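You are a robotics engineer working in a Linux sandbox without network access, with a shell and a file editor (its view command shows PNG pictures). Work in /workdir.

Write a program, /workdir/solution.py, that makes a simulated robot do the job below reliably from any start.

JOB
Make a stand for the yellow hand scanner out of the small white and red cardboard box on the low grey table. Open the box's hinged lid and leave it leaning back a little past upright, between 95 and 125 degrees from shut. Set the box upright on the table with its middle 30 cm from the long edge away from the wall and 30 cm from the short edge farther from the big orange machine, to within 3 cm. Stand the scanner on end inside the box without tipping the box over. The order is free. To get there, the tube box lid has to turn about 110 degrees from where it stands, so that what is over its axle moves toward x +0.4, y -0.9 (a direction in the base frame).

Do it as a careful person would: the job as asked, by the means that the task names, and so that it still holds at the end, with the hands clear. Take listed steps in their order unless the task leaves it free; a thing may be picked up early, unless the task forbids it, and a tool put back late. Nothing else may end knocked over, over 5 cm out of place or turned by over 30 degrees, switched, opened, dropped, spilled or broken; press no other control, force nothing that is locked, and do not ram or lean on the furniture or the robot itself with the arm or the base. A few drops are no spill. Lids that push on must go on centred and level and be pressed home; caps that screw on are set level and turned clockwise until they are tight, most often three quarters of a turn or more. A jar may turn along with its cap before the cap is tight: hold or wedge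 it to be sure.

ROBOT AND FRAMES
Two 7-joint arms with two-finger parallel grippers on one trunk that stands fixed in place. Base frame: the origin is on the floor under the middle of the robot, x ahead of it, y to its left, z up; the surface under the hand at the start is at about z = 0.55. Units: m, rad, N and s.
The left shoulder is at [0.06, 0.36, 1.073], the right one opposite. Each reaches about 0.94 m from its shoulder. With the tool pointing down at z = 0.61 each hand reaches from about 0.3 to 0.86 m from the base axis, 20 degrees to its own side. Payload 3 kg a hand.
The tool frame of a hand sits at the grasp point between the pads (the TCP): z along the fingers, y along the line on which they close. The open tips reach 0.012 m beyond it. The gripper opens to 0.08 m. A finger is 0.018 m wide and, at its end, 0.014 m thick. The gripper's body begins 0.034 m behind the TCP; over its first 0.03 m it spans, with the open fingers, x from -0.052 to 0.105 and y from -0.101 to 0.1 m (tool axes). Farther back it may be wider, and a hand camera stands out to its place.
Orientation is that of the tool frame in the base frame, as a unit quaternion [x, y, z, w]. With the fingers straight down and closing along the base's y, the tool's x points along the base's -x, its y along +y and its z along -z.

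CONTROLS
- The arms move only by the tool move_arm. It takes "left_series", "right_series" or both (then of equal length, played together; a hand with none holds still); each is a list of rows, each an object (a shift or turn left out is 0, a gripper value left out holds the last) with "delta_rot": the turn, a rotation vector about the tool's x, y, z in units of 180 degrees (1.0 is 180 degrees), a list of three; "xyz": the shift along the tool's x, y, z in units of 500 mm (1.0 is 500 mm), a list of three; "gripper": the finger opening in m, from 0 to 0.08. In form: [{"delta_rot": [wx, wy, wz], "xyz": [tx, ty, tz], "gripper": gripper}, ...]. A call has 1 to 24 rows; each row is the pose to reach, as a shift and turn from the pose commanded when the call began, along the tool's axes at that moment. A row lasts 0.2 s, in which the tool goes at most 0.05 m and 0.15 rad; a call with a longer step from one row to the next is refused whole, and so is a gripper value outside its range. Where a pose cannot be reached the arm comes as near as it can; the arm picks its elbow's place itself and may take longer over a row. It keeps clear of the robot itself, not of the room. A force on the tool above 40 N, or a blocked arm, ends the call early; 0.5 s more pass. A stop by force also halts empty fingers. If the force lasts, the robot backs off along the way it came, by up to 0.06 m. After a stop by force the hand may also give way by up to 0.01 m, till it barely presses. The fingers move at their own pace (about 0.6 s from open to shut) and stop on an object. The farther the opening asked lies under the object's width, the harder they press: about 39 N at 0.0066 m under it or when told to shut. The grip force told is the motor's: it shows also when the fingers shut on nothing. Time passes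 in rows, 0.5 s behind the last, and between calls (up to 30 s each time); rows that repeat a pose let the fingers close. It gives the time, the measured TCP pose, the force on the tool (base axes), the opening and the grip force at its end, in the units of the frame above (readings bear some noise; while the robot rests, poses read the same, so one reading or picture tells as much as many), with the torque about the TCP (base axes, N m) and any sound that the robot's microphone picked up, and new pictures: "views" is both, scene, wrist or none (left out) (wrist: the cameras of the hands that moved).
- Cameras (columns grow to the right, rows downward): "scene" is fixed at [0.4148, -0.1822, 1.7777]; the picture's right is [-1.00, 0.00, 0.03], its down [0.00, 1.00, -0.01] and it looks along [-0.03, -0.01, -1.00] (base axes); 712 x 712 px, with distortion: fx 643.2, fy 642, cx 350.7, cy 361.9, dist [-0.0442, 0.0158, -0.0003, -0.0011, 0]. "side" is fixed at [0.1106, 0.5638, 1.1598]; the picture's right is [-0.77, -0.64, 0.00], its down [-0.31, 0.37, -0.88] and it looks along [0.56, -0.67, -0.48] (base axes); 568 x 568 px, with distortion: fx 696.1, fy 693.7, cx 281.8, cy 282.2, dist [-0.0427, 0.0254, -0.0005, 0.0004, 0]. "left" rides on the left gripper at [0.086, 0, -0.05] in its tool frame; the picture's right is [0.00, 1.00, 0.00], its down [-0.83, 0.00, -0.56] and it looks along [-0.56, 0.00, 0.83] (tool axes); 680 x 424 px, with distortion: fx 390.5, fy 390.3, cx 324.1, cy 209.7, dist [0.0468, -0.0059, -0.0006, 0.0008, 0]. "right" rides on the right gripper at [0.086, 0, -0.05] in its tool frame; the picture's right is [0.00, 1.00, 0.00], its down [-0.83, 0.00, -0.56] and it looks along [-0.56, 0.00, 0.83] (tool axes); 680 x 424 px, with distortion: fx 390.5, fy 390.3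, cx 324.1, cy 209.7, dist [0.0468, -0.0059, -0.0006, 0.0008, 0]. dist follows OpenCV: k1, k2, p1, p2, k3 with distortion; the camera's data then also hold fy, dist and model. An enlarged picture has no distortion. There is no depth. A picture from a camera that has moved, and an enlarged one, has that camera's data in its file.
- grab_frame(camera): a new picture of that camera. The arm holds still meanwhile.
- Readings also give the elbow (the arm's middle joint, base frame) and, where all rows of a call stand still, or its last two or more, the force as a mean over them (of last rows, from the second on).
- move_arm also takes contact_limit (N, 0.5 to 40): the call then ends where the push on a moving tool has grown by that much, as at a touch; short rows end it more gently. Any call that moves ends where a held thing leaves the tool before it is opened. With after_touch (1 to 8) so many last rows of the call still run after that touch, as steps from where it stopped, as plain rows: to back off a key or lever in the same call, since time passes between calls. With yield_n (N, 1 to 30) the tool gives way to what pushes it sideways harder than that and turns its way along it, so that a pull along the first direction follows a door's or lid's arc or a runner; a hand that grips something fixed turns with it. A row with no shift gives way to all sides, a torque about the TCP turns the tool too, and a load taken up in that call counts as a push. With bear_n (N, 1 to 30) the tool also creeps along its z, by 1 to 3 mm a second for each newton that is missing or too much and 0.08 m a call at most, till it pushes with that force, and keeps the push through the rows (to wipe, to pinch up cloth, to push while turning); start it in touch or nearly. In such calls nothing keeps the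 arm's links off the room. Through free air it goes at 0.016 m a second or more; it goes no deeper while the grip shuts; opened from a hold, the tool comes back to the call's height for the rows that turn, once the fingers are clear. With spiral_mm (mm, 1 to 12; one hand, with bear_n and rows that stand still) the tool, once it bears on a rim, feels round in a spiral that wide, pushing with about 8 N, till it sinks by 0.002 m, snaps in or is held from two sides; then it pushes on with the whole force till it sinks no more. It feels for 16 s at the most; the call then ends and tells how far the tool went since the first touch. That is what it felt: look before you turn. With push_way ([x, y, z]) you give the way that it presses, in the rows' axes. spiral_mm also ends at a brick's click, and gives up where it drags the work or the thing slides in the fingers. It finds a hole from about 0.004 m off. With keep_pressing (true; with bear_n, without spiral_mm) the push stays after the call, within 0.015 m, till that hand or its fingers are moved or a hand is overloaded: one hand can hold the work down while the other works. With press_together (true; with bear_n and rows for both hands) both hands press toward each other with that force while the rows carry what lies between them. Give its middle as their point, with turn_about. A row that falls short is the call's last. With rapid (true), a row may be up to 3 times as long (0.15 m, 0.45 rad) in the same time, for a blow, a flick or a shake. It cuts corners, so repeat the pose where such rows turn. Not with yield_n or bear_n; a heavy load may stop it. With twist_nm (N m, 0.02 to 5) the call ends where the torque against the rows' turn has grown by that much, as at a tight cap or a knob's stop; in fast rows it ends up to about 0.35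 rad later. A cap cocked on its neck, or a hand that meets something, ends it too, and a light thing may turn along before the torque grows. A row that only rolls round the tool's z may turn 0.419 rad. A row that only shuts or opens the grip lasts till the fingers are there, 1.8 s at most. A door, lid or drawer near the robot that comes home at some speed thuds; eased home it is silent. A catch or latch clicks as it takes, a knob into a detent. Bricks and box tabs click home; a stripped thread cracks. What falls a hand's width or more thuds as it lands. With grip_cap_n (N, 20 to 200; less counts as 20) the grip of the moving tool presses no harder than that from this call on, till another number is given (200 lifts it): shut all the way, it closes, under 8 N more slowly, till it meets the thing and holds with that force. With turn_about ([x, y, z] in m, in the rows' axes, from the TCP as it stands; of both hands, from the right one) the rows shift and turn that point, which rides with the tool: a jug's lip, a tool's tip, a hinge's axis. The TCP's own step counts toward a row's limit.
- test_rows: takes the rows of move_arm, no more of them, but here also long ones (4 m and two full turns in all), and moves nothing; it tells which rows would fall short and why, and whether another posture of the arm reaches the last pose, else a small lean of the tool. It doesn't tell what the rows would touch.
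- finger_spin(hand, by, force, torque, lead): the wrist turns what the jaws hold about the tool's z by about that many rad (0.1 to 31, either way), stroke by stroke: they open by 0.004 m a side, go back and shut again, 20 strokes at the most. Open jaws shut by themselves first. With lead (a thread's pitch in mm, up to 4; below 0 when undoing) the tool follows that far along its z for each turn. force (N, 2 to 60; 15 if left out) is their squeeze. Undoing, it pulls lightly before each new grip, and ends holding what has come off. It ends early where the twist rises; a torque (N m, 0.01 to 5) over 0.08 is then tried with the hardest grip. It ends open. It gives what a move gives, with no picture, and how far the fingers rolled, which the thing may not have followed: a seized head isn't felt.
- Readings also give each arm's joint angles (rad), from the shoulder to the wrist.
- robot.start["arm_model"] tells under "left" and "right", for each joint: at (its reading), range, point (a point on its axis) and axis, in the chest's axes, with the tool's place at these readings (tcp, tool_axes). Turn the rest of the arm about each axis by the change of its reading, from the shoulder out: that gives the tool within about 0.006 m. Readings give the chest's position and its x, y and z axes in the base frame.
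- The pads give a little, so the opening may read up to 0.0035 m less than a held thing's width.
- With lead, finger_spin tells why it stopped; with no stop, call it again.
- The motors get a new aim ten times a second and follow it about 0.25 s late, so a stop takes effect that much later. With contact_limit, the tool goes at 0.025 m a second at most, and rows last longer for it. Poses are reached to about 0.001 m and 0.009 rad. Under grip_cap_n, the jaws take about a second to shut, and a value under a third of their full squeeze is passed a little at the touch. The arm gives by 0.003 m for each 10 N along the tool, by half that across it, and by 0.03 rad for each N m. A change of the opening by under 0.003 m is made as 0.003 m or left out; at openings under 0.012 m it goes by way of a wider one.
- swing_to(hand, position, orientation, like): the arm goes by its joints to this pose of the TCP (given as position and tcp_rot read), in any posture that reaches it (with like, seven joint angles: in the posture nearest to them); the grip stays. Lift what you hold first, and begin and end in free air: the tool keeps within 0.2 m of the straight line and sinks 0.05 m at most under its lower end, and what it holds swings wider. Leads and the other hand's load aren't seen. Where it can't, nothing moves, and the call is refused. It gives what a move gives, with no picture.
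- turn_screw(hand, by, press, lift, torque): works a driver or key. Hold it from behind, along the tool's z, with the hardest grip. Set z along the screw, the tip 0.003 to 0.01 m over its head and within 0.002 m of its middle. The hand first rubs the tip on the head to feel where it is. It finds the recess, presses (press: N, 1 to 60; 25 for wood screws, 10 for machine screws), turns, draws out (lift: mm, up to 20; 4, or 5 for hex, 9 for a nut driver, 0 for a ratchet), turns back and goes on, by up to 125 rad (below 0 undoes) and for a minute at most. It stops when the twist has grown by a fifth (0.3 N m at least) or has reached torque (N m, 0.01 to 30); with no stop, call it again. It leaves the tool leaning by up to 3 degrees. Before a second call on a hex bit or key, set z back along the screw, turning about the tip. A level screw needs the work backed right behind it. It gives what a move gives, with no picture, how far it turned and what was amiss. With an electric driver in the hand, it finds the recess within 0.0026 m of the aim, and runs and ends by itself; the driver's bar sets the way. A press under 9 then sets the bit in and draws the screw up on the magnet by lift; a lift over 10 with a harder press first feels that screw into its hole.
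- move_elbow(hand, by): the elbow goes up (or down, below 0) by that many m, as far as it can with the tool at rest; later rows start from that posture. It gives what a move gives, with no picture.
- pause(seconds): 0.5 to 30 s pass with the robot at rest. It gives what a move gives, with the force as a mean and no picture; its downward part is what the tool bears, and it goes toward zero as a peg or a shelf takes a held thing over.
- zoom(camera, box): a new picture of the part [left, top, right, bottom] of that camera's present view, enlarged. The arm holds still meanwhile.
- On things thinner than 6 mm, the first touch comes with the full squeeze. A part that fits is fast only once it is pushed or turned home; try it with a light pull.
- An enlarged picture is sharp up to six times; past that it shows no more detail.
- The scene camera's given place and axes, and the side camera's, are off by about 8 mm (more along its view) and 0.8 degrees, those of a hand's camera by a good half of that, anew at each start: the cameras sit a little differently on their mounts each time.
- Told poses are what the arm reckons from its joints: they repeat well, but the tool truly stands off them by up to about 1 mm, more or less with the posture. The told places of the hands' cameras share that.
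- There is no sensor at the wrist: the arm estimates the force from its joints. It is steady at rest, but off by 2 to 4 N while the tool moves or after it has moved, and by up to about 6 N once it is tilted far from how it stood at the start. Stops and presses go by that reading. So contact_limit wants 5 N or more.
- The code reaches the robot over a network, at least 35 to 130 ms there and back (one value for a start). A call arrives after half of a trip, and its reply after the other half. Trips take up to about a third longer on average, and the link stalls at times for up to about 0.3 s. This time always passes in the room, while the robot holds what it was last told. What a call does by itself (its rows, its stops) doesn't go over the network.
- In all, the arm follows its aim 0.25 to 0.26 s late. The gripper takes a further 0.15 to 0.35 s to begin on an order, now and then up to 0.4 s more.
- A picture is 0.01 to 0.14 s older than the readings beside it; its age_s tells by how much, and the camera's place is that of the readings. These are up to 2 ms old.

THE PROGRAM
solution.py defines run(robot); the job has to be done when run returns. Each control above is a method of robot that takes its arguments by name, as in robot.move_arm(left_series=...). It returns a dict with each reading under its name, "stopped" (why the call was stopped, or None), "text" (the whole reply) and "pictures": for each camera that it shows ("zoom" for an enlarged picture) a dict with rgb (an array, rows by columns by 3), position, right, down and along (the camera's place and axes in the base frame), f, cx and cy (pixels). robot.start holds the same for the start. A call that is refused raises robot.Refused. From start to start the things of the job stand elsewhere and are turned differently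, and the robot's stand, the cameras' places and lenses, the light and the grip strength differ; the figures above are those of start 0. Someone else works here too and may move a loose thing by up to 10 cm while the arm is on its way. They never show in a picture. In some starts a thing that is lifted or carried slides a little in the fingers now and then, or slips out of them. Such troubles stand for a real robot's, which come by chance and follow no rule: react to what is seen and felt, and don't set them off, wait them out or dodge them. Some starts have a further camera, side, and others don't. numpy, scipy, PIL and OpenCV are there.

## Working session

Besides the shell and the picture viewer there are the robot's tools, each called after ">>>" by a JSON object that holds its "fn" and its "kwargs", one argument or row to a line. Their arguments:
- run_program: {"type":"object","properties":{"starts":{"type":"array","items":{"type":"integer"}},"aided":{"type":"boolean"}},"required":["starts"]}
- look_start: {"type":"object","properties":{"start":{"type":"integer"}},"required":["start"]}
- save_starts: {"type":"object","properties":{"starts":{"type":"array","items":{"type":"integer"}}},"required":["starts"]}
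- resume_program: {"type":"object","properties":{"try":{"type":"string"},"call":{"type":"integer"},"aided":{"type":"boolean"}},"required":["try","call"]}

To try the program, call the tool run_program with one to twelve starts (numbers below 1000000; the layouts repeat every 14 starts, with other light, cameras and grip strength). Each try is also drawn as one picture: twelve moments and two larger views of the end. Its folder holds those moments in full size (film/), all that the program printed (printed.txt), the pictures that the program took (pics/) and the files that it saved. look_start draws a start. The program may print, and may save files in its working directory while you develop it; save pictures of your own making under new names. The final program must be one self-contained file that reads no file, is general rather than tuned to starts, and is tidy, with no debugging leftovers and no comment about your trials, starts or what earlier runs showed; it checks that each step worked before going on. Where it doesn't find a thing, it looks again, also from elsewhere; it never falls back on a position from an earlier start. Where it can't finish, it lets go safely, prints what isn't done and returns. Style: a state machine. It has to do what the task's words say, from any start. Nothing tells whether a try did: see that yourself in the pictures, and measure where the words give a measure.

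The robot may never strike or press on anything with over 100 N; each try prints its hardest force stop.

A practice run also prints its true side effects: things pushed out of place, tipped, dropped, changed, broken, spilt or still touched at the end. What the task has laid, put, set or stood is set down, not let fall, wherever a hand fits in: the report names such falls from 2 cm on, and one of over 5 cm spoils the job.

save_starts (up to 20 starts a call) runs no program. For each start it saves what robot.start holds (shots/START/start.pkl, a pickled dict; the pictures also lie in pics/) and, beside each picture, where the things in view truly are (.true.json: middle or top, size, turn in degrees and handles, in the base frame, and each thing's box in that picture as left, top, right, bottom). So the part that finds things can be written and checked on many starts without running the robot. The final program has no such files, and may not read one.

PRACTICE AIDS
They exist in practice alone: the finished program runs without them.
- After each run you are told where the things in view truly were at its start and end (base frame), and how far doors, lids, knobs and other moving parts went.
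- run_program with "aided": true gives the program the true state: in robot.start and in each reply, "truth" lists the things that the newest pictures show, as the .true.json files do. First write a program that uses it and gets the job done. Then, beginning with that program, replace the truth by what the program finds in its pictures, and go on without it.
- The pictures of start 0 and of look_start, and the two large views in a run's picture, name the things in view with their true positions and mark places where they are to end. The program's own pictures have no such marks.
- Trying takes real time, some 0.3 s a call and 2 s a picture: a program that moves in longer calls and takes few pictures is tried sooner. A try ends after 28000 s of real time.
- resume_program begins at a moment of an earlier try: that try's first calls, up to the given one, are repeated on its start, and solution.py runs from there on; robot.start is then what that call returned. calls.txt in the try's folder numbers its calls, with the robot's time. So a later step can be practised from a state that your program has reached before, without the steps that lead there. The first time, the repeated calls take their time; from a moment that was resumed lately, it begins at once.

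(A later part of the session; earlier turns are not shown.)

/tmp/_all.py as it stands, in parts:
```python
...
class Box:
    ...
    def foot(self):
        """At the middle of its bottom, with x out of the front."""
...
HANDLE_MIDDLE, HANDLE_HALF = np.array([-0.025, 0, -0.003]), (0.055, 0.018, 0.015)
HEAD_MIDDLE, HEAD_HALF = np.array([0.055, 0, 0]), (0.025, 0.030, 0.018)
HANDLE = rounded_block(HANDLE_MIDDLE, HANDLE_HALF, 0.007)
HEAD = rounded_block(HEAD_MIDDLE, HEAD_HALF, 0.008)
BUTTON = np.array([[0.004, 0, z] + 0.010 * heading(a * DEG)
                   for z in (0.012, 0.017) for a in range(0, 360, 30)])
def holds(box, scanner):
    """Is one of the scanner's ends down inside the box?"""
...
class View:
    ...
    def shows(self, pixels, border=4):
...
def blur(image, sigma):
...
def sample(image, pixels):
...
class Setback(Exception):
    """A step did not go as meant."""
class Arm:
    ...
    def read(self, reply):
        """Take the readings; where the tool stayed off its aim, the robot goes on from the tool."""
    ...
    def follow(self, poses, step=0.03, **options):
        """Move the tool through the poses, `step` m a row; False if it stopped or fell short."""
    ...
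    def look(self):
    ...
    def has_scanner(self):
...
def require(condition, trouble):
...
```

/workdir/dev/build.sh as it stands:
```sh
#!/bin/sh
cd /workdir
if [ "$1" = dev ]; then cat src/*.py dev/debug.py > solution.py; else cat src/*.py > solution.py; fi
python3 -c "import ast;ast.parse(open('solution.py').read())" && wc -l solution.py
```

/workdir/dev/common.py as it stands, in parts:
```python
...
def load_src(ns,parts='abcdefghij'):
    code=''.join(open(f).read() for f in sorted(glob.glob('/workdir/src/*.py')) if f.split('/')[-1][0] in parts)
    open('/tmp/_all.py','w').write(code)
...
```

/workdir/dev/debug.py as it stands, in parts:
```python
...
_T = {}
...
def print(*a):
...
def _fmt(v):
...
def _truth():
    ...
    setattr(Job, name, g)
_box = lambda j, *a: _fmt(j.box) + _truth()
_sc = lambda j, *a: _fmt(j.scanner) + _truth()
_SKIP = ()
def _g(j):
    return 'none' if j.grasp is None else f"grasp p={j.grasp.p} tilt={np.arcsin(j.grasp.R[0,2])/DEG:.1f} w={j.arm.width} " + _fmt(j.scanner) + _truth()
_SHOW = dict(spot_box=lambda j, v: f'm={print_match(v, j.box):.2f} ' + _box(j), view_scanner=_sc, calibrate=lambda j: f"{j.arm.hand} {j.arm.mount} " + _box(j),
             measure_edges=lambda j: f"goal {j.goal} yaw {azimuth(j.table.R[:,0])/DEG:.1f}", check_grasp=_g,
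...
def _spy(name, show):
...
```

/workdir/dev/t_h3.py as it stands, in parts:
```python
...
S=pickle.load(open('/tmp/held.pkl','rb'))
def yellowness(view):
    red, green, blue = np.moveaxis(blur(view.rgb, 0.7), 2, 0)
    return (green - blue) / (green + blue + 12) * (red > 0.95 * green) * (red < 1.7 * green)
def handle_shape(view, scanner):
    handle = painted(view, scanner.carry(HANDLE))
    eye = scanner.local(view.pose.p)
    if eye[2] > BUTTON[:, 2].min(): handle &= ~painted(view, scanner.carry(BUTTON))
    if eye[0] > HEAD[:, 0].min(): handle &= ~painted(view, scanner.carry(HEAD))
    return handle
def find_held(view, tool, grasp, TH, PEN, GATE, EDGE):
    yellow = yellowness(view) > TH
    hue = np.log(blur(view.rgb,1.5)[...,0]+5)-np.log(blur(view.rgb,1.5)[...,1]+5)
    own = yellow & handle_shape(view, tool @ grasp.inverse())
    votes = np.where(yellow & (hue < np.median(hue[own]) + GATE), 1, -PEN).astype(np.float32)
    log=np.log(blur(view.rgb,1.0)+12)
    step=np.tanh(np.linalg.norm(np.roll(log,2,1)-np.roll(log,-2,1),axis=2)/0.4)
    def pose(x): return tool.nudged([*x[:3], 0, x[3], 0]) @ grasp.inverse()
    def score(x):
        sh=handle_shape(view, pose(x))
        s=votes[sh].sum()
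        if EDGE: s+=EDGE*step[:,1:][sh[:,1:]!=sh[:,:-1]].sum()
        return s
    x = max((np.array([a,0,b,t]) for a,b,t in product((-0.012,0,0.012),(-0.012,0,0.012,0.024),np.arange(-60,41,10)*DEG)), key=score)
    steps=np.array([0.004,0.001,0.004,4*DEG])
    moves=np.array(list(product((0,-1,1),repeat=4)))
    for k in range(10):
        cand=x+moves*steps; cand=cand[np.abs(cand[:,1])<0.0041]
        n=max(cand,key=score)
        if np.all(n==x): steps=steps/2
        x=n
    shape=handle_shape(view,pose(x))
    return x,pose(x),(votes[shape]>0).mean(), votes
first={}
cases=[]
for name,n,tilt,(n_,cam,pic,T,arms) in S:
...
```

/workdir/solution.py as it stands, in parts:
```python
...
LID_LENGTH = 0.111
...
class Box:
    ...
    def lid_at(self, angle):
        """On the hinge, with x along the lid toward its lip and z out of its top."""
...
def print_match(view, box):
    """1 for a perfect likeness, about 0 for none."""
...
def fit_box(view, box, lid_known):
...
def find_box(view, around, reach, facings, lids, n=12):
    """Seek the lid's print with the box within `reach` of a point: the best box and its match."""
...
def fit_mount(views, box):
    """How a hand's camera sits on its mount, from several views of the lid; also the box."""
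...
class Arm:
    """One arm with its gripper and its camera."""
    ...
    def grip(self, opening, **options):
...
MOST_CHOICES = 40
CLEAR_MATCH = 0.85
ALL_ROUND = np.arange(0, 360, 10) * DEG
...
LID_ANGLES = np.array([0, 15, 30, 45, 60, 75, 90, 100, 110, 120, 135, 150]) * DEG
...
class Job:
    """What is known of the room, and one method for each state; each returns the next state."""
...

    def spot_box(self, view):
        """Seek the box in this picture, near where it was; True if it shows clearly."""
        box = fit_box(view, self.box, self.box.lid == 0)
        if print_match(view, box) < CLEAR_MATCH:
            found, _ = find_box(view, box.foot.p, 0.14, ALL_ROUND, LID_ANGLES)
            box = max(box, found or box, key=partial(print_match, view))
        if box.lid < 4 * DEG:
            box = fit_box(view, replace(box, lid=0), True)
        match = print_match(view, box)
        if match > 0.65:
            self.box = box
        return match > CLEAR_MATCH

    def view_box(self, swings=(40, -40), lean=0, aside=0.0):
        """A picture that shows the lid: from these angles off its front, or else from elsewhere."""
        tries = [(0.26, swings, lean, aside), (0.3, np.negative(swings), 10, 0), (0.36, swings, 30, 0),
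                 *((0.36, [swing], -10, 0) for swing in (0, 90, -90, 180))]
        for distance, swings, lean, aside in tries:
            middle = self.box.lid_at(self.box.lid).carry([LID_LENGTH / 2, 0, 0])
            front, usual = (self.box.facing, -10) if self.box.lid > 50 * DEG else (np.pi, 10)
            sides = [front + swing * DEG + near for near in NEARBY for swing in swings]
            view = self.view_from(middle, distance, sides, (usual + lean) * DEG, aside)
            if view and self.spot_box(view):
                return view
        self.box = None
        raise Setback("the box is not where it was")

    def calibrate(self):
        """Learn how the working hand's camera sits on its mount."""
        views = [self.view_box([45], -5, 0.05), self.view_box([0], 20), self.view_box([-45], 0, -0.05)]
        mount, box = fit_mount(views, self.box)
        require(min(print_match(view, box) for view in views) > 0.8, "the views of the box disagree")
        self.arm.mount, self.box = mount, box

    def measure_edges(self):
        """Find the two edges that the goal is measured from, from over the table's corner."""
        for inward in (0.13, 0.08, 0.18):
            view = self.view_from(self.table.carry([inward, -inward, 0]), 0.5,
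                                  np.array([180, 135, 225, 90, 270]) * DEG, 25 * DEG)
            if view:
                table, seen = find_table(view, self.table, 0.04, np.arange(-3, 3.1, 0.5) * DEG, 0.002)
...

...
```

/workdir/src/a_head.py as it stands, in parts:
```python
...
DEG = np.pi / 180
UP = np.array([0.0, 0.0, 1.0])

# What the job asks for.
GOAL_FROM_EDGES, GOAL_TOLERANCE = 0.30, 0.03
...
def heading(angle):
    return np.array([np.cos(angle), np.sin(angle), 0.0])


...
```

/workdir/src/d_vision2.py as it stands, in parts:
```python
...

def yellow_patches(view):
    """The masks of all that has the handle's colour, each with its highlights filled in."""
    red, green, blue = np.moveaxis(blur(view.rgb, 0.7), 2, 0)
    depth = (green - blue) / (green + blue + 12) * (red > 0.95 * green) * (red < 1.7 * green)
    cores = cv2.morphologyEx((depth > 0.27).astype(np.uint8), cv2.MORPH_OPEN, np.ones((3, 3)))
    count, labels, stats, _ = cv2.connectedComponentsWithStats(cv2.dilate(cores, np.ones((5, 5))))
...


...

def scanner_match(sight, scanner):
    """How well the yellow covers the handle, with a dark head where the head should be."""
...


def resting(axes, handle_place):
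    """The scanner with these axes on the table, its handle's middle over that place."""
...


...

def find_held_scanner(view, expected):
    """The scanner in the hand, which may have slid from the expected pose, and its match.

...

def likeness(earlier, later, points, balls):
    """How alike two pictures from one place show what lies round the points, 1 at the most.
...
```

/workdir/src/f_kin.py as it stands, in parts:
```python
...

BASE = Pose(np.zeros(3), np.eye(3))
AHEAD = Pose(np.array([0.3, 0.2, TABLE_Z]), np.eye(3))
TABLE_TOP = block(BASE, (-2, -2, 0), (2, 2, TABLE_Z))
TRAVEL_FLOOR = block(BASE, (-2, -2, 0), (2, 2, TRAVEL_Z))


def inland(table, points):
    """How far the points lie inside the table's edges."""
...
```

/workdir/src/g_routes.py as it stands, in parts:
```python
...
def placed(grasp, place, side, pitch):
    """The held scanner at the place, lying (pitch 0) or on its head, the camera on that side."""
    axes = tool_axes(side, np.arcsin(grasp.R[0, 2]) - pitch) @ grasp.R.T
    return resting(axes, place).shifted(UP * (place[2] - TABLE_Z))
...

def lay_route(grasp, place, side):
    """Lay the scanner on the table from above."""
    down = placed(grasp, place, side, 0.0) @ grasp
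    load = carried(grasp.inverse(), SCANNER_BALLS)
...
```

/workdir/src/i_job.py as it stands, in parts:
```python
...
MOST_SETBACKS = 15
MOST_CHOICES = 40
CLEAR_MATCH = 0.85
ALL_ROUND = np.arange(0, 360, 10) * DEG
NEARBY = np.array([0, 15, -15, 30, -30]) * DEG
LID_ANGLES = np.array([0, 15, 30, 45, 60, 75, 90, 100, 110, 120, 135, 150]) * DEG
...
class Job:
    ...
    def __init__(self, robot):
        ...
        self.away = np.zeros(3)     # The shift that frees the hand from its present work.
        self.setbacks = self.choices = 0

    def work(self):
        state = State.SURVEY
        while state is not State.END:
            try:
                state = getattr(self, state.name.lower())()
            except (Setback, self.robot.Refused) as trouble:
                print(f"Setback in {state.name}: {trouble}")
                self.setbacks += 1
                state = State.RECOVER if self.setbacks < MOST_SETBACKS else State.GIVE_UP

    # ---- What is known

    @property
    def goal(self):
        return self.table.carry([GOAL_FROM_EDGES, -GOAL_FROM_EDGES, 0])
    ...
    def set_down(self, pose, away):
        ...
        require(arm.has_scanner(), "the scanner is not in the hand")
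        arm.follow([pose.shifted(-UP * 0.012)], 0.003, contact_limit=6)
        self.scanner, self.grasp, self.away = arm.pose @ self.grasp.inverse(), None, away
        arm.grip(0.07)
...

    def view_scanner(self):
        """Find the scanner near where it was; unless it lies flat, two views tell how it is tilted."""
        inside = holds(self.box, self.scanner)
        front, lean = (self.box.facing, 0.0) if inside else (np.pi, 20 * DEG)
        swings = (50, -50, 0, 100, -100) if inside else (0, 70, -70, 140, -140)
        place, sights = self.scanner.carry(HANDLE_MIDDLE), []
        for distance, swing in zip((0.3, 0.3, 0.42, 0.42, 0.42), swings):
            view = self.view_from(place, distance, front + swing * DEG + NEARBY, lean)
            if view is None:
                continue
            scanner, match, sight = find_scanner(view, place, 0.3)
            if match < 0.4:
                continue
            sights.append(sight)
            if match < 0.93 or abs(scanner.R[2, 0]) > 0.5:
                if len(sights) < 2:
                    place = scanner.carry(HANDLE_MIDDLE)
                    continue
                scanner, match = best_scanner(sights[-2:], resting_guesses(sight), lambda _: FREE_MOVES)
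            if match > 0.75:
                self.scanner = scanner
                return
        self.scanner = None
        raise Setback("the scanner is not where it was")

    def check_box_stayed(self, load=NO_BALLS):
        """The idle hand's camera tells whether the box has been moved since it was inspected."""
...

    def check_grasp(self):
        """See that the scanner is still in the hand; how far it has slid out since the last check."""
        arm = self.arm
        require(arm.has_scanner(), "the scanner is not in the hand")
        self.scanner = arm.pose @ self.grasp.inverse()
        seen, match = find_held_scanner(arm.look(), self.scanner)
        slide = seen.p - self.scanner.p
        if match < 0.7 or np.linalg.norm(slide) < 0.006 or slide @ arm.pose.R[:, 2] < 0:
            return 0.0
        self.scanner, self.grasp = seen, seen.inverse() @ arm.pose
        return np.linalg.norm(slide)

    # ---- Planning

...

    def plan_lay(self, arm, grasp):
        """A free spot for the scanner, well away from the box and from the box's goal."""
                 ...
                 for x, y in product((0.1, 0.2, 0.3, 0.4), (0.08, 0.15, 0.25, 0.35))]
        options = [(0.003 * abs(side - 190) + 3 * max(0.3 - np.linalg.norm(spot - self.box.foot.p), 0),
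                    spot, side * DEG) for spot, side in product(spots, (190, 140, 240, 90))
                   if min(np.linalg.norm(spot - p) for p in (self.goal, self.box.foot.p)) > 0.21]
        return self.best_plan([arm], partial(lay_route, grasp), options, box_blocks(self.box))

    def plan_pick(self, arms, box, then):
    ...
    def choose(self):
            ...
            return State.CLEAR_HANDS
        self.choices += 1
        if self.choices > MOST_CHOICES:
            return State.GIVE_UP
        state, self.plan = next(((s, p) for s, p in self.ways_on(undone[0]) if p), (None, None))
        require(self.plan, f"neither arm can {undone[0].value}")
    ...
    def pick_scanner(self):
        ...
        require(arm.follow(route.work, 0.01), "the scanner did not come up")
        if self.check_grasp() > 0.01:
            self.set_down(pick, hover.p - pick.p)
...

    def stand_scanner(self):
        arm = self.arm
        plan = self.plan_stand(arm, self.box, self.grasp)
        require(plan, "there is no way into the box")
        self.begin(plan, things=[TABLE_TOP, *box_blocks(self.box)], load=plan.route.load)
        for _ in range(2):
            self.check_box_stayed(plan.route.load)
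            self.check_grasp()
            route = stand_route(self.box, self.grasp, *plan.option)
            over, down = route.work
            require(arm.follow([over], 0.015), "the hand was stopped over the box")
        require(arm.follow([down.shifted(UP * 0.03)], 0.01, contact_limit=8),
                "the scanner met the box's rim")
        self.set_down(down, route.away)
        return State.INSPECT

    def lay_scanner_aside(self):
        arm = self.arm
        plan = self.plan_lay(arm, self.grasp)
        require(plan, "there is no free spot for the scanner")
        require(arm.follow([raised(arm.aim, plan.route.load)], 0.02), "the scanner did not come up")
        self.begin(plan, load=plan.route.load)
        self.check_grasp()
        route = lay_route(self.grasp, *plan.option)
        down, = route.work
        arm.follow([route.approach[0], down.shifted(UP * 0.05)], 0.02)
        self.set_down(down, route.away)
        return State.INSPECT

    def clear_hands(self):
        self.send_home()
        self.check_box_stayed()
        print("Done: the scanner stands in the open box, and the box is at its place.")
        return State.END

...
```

```bash
cd /workdir && cp -r src /tmp/src_013 && python3 - <<'EOF'
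import re
def sub(path, old, new):
    s=open(path).read(); assert s.count(old)==1,(path,old,s.count(old)); open(path,'w').write(s.replace(old,new))
def between(path, a, b, new):
    s=open(path).read(); i=s.index(a); j=s.index(b,i); open(path,'w').write(s[:i]+new+s[j:])
D='src/d_vision2.py'
sub(D,'''def yellow_patches(view):
    """The masks of all that has the handle's colour, each with its highlights filled in."""
    red, green, blue = np.moveaxis(blur(view.rgb, 0.7), 2, 0)
    depth = (green - blue) / (green + blue + 12) * (red > 0.95 * green) * (red < 1.7 * green)
''','''def yellowness(view):
    red, green, blue = np.moveaxis(blur(view.rgb, 0.7), 2, 0)
    return (green - blue) / (green + blue + 12) * (red > 0.95 * green) * (red < 1.7 * green)


def yellow_patches(view):
    """The masks of all that has the handle's colour, each with its highlights filled in."""
    depth, red = yellowness(view), blur(view.rgb[..., 0], 0.7)
''')
between(D,'def scanner_match','def resting(','''def handle_shape(view, scanner):
    """The mask of where that scanner would show yellow."""
    handle, eye = painted(view, scanner.carry(HANDLE)), scanner.local(view.pose.p)
    if eye[2] > BUTTON[:, 2].min():
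        handle &= ~painted(view, scanner.carry(BUTTON))
    if eye[0] > HEAD[:, 0].min():
        handle &= ~painted(view, scanner.carry(HEAD))
    return handle


def head_outline(sight, scanner):
    """The share of the outline of that scanner's head along which the picture has an edge."""
    view, mask, _ = sight
    middle = view.pixels(scanner.carry(HEAD_MIDDLE))
    normals, offsets = outline(view.pixels(scanner.carry(HEAD)) - middle)
    ways = heading(ALL_ROUND)[:, :2]
    rim = ways / (ways @ normals.T / offsets).max(1, keepdims=True)
    pixels = middle + np.linspace(0.8, 1.2, 9)[:, None, None] * rim
    light = np.log(sample(blur(view.rgb, 0.8), pixels).mean(2) + 12)
    clear = view.shows(pixels) & (sample(mask.astype(np.float32), pixels) == 0)
    return np.mean(np.tanh(np.ptp(light, axis=0) / 0.3) * clear.all(0))


def scanner_match(sight, scanner):
    """About 1 if the yellow covers just the handle and a head shows where the head should be."""
    handle = handle_shape(sight.view, scanner)
    overlap = (handle & sight.mask).sum() / (handle | sight.mask).sum()
    return overlap + 0.12 * (head_outline(sight, scanner) - 0.5)


''')
between(D,'def find_held_scanner','def likeness','''def find_grasp(view, tool, grasp):
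    """The grasp that the hand's own picture shows, and the share of the handle that is yellow.

    The scanner can slide and turn between the pads; a sideways shift is only the camera's error.
    Glare hides some of the yellow, so the handle's edges count as well.
    """
    yellow = yellowness(view) > 0.21
    light = np.log(blur(view.rgb, 1.0) + 12)
    edges = np.tanh(np.linalg.norm(np.roll(light, 2, 1) - np.roll(light, -2, 1), axis=2) / 0.4)

    def shape(slip):
        return handle_shape(view, tool.nudged([*slip[:3], 0, slip[3], 0]) @ grasp.inverse())

    def score(slip):
        inside = shape(slip)
        return (np.sum(1.5 * yellow[inside] - 0.5) + 25 * edges[inside != np.roll(inside, 1, 1)].sum()
                - 1e5 * np.linalg.norm(slip[:3]))

    slip = max(np.array(list(product((0, -0.012, 0.012), [0], (0, -0.012, 0.012, 0.024),
                                     np.arange(-90, 31, 10) * DEG))), key=score)
    steps = np.array(list(product((0, -1, 1), repeat=4))) * [0.004, 0.001, 0.004, 4 * DEG]
    for _ in range(10):
        better = max((near for near in slip + steps if abs(near[1]) < 0.0041), key=score)
        slip, steps = better, steps / (2 if np.all(better == slip) else 1)
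    change = BASE.nudged([slip[0], 0, slip[2], 0, slip[3], 0])
    return grasp @ change.inverse(), yellow[shape(slip)].mean()


''')
A='src/a_head.py'
sub(A,'''    return np.array([np.cos(angle), np.sin(angle), 0.0])''','''    return np.stack([np.cos(angle), np.sin(angle), np.zeros_like(angle, float)], -1)''')
sub(A,'''UP = np.array([0.0, 0.0, 1.0])
''','''UP = np.array([0.0, 0.0, 1.0])
ALL_ROUND = np.arange(0, 360, 10) * DEG
''')
s=open(A).read().rstrip()+'\n\n\nBASE = Pose(np.zeros(3), np.eye(3))\n\n\n'; open(A,'w').write(s)
sub('src/f_kin.py','BASE = Pose(np.zeros(3), np.eye(3))\n','')
G='src/g_routes.py'
sub(G,'np.arcsin(grasp.R[0, 2]) - pitch','np.arctan2(grasp.R[0, 2], grasp.R[0, 0]) - pitch')
sub(G,'''def lay_route(grasp, place, side):
    """Lay the scanner on the table from above."""
    down = placed(grasp, place, side, 0.0) @ grasp''','''def lay_route(grasp, place, side, pitch):
    """Put the scanner on the table from above."""
    down = placed(grasp, place, side, pitch) @ grasp''')
J='src/i_job.py'
sub(J,'ALL_ROUND = np.arange(0, 360, 10) * DEG\n','')
sub(J,'MOST_CHOICES = 40','MOST_STEPS = 150')
between(J,'        self.setbacks = self.choices = 0','    # ---- What is known','''
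    def work(self):
        state, steps, setbacks = State.SURVEY, 0, 0
        while state is not State.END:
            steps += 1
            if steps > MOST_STEPS or setbacks > MOST_SETBACKS:
                state = State.GIVE_UP
            try:
                state = getattr(self, state.name.lower())()
            except (Setback, self.robot.Refused) as trouble:
                print(f"Setback in {state.name}: {trouble}")
                state, setbacks = State.RECOVER, setbacks + 1

''')
sub(J,'''        self.choices += 1
        if self.choices > MOST_CHOICES:
            return State.GIVE_UP
''','')
sub(J,'''        arm.follow([pose.shifted(-UP * 0.012)], 0.003, contact_limit=6)
''','''        bears = not arm.follow([pose.shifted(-UP * 0.02)], 0.003, contact_limit=6)
        require(bears, "the scanner met nothing to rest on")
''')
between(J,'    def view_scanner','    def check_box_stayed','''    def view_scanner(self):
        """Find the scanner near where it was; it takes two views unless it lies button up."""
        inside = holds(self.box, self.scanner)
        front, lean = (self.box.facing, 0.0) if inside else (np.pi, 20 * DEG)
        swings = (50, -50, 0, 100, -100, 25) if inside else (0, 70, -70, 140, -140, 35)
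        place, sights = self.scanner.carry(HANDLE_MIDDLE), []
        for distance, swing in zip(np.repeat([0.3, 0.42], 3), swings):
            view = self.view_from(place, distance, front + swing * DEG + NEARBY, lean)
            scanner, match, sight = find_scanner(view, place, 0.3) if view else (None, 0.0, None)
            if match < 0.4:
                continue
            sights.append(sight)
            whole = view.shows(view.pixels(scanner.carry(HANDLE))).all()
            if match < 0.93 or scanner.R[2, 2] < 0.9 or not whole:
                if len(sights) < 2:
                    place = scanner.carry(HANDLE_MIDDLE)
                    continue
                scanner, match = best_scanner(sights[-2:], resting_guesses(sight), lambda _: FREE_MOVES)
            if match > 0.75:
                self.scanner = scanner
                return
        self.scanner = None
        raise Setback("the scanner is not where it was")

''')
between(J,'    def check_grasp','    # ---- Planning','''    def check_grasp(self):
        """See that the scanner is still in the hand; how far it has slipped since the last check."""
        arm = self.arm
        require(arm.has_scanner(), "the scanner is not in the hand")
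        grasp, match = find_grasp(arm.look(), arm.pose, self.grasp)
        ends = [HEAD_MIDDLE, -HEAD_MIDDLE]
        slip = np.linalg.norm(grasp.local(ends) - self.grasp.local(ends), axis=1).max()
        if match < 0.75 or slip < 0.008:
            return 0.0
        self.grasp = grasp
        return slip

''')
sub(J,'''        options = [(0.003 * abs(side - 190) + 3 * max(0.3 - np.linalg.norm(spot - self.box.foot.p), 0),
                    spot, side * DEG) for spot, side in product(spots, (190, 140, 240, 90))
                   if min(np.linalg.norm(spot - p) for p in (self.goal, self.box.foot.p)) > 0.21]
        return self.best_plan([arm], partial(lay_route, grasp), options, box_blocks(self.box))
''','''        options = [(0.003 * abs(side - 190) + 3 * max(0.3 - np.linalg.norm(spot - self.box.foot.p), 0),
                    spot, side * DEG, pitch) for spot, side in product(spots, (190, 140, 240, 90))
                   if min(np.linalg.norm(spot - p) for p in (self.goal, self.box.foot.p)) > 0.21]
        return self.best_plan([arm], partial(lay_route, grasp), options, box_blocks(self.box))
''')
sub(J,'def plan_lay(self, arm, grasp):','def plan_lay(self, arm, grasp, pitch=0.0):')
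sub(J,'        if self.check_grasp() > 0.01:','        if self.check_grasp() > 0.012:')
between(J,'    def stand_scanner','    def clear_hands','''    def stand_scanner(self):
        """If the scanner slips on the way, this state begins anew with the changed grasp."""
        arm = self.arm
        plan = self.plan_stand(arm, self.box, self.grasp)
        require(plan, "there is no way into the box")
        route = plan.route
        over, down = route.work
        self.begin(plan, things=[TABLE_TOP, *box_blocks(self.box)], load=route.load)
        for pose in (*route.approach, over):
            require(arm.follow([pose], 0.015), "the hand was stopped over the box")
            self.check_box_stayed(route.load)
            if self.check_grasp():
                return State.STAND_SCANNER
        require(arm.follow([down.shifted(UP * 0.03)], 0.01, contact_limit=8),
                "the scanner met the box's rim")
        self.set_down(down, route.away)
        return State.INSPECT

    def lay_scanner_aside(self):
        arm = self.arm
        self.check_grasp()
        plan = self.plan_lay(arm, self.grasp) or self.plan_lay(arm, self.grasp, np.pi / 2)
        require(plan, "there is no free spot for the scanner")
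        route = plan.route
        down, = route.work
        require(arm.follow([raised(arm.aim, route.load)], 0.02), "the scanner did not come up")
        self.begin(plan, load=route.load)
        if self.check_grasp():
            return State.LAY_SCANNER_ASIDE
        require(arm.follow([down.shifted(UP * 0.05)], 0.02), "the hand was stopped over the table")
        self.set_down(down, route.away)
        return State.INSPECT

''')
s=open('dev/debug.py').read()
s=re.sub(r"_spy\('find_held_scanner'.*\n", """def _fg(r, v, tool, g):
    e = tool @ r[0].inverse(); n = tool @ g.inverse(); t = _T.get('hand scanner')
    return f"held {r[1]:.2f} dp {np.round(1000*n.local(e.p),1)} tilt {np.arctan2(g.R[0,2],g.R[0,0])/DEG:.1f}>{np.arctan2(r[0].R[0,2],r[0].R[0,0])/DEG:.1f} true dp {t and np.round(1000*n.local(t['centre']),1)} true tilt {t and t['tilt']}"
_spy('find_grasp', _fg)
""", s)
s=s.replace('+ _fmt(j.scanner) + _truth()\n_SHOW','+ _truth()\n_SHOW')
open('dev/debug.py','w').write(s)
EOF
dev/build.sh dev
cat > dev/t_h4.py <<'EOF'
import sys; exec(open('dev/t_h3.py').read().split("if __name__")[0]); load_src(globals())
out=[]
for name,n,v,tool,g,true,tr in cases:
    t=time.time(); g2,m=find_grasp(v,tool,g); t=time.time()-t
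    ends=[HEAD_MIDDLE,-HEAD_MIDDLE]
    slip=np.linalg.norm(g2.local(ends)-g.local(ends),axis=1).max()
    tl=lambda g:np.arctan2(g.R[0,2],g.R[0,0])/DEG
    # from a wrong expectation
    gw=g@BASE.nudged([0.004,0,0.008,0,(-25 if tl(g)>20 else 15)*DEG,0])
    g3,m3=find_grasp(v,tool,gw)
    out.append((slip,name,n,m,tl(g2)-tl(g),1000*(tool@g2.inverse()).local(tr['centre']),tl(g3)-tl(g2),t))
out.sort(key=lambda o:-o[0])
for o in out[:16]: print('%.1f'%(o[0]*1000),o[1],o[2],'m%.2f dtilt %.1f'%o[3:5],o[5].round(0),'other start %.1f, %.1fs'%o[6:])
print(np.percentile([o[0] for o in out],[50,80]), np.sort(np.abs([o[6] for o in out]))[-6:], min(o[3] for o in out))
EOF
python3 dev/t_h4.py
```

```text
1678 solution.py
65.8 013_start20 89 m0.96 dtilt 28.2 [-4.  1.  5.] other start -0.5, 0.5s
64.0 013_start20 86 m0.96 dtilt 27.5 [-3.  1.  4.] other start -0.2, 0.5s
19.3 011_start7 127 m0.98 dtilt -1.0 [ 4.  0. -2.] other start 1.5, 0.5s
18.8 011_start9 158 m0.92 dtilt 6.2 [ 3. -0.  1.] other start 0.0, 0.5s
16.5 011_start9 155 m0.93 dtilt 3.0 [ 2.  1. -0.] other start 0.5, 0.5s
7.4 013_start20 207 m0.97 dtilt 1.0 [-2.  6. -6.] other start -0.5, 0.4s
6.3 013_start20 204 m0.95 dtilt 1.5 [-1.  4. -6.] other start 0.8, 0.4s
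6.2 013_start21 104 m0.94 dtilt -3.0 [ 3. -0. -4.] other start 2.5, 0.5s
5.8 013_start21 98 m0.97 dtilt 0.0 [ 4. -1. -2.] other start 0.8, 0.5s
5.7 013_start21 107 m0.93 dtilt -1.0 [ 3.  0. -3.] other start 0.0, 0.5s
5.3 012_start7 98 m0.98 dtilt 0.2 [ 3. -0. -2.] other start 0.0, 0.6s
5.3 013_start17 80 m0.92 dtilt 1.0 [-1. -1.  4.] other start 0.5, 0.5s
4.8 011_start7 215 m0.90 dtilt -2.5 [ 4. -0. -2.] other start 0.7, 0.6s
4.7 011_start6 101 m0.92 dtilt 2.0 [-1.  1.  2.] other start -1.0, 0.5s
4.7 011_start12 116 m0.97 dtilt -2.5 [ 0. -1.  2.] other start 3.5, 0.5s
4.7 010_start5 108 m0.94 dtilt 1.5 [-1. -1.  3.] other start -0.5, 0.5s
[0.0032 0.0045] [2.     2.125  2.5    2.5625 3.     3.5   ] 0.8509409380428489
```

```bash
cd /workdir && cat > dev/ed.py <<'EOF'
def sub(path, old, new):
    s=open(path).read(); assert s.count(old)==1,(path,old,s.count(old)); open(path,'w').write(s.replace(old,new))
def between(path, a, b, new):
    s=open(path).read(); i=s.index(a); j=s.index(b,i); open(path,'w').write(s[:i]+new+s[j:])
A,B,C,D,E,F,G,H,J=['/workdir/src/'+n+'.py' for n in 'a_head b_things c_vision d_vision2 e_vision3 f_kin g_routes h_arm i_job'.split()]
EOF
python3 - <<'EOF'
import sys; sys.path.insert(0,'dev')
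from ed import *
between(J,'    def spot_box','    def measure_edges','''    def spot_box(self, view):
        """Seek the box in this picture, near where it was; how well its lid matches."""
        box = fit_box(view, self.box, self.box.lid == 0)
        if print_match(view, box) < CLEAR_MATCH:
            found, _ = find_box(view, box.foot.p, 0.14, ALL_ROUND, LID_ANGLES)
            box = max(box, found or box, key=partial(print_match, view))
        if box.lid < 4 * DEG:
            box = fit_box(view, replace(box, lid=0), True)
        match = print_match(view, box)
        if match > FAIR_MATCH:
            self.box = box
        return match

    def view_box(self, swings=(40, -40), lean=0, aside=0.0):
        """A picture that shows the lid: from these angles off its front, or else from elsewhere."""
        tries = [(0.26, swings, lean, aside), (0.3, np.negative(swings), 10, 0), (0.36, swings, 30, 0),
                 *((0.36, [swing], -10, 0) for swing in (0, 90, -90, 180))]
        best_match, best_view, best_box = FAIR_MATCH, None, None
        for distance, swings, lean, aside in tries:
            middle = self.box.lid_at(self.box.lid).carry([LID_LENGTH / 2, 0, 0])
            front, usual = (self.box.facing, -10) if self.box.lid > 50 * DEG else (np.pi, 10)
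            sides = [front + swing * DEG + near for near in NEARBY for swing in swings]
            view = self.view_from(middle, distance, sides, (usual + lean) * DEG, aside)
            match = self.spot_box(view) if view else 0.0
            if match > best_match:
                best_match, best_view, best_box = match, view, self.box
            if match > CLEAR_MATCH:
                break
        self.box = best_box
        require(best_view, "the box is not where it was")
        return best_view

    def calibrate(self):
        """Learn how the working hand's camera sits on its mount."""
        views = [self.view_box([45], -5, 0.05), self.view_box([0], 20), self.view_box([-45], 0, -0.05)]
        mount, box = fit_mount(views, self.box)
        require(all(print_match(view, box) > FAIR_MATCH for view in views), "the box has been moved")
        self.arm.mount, self.box = mount, box

''')
sub(J,'CLEAR_MATCH = 0.85','FAIR_MATCH, CLEAR_MATCH = 0.65, 0.85')
EOF
cat > dev/fault.py <<'EOF'


# ======== fault injection: one drop of the scanner ========
_F = dict(done=False, n=0)
_rng = np.random.default_rng()
_F['when'] = _rng.choice(['swing', 'swing', 'front', 'over', 'over', 'over'])
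_F['k'] = _rng.integers(1, 5)
def _drop(arm):
    _F['done'] = True; print('FAULT drop', _F['when'], _F['k'], arm.pose.p)
    arm.grip(0.045); arm.grip(0.0)
_sw = Arm.swing
def _swing(self, *a):
    r = _sw(self, *a)
    if _JOB[0].grasp is not None and not _F['done'] and _F['when'] == 'swing':
        _F['n'] += 1
        if _F['n'] >= _F['k']: _drop(self); return False
    return r
Arm.swing = _swing
_cg = Job.check_grasp
def _check(self):
    _F['c'] = _F.get('c', 0) + 1
    if not _F['done'] and _F['c'] == dict(swing=2, front=2, over=3)[_F['when']]: _drop(self.arm)
    return _cg(self)
Job.check_grasp = _check
EOF
dev/build.sh dev; cat dev/fault.py >> solution.py
```

```text
1683 solution.py
```

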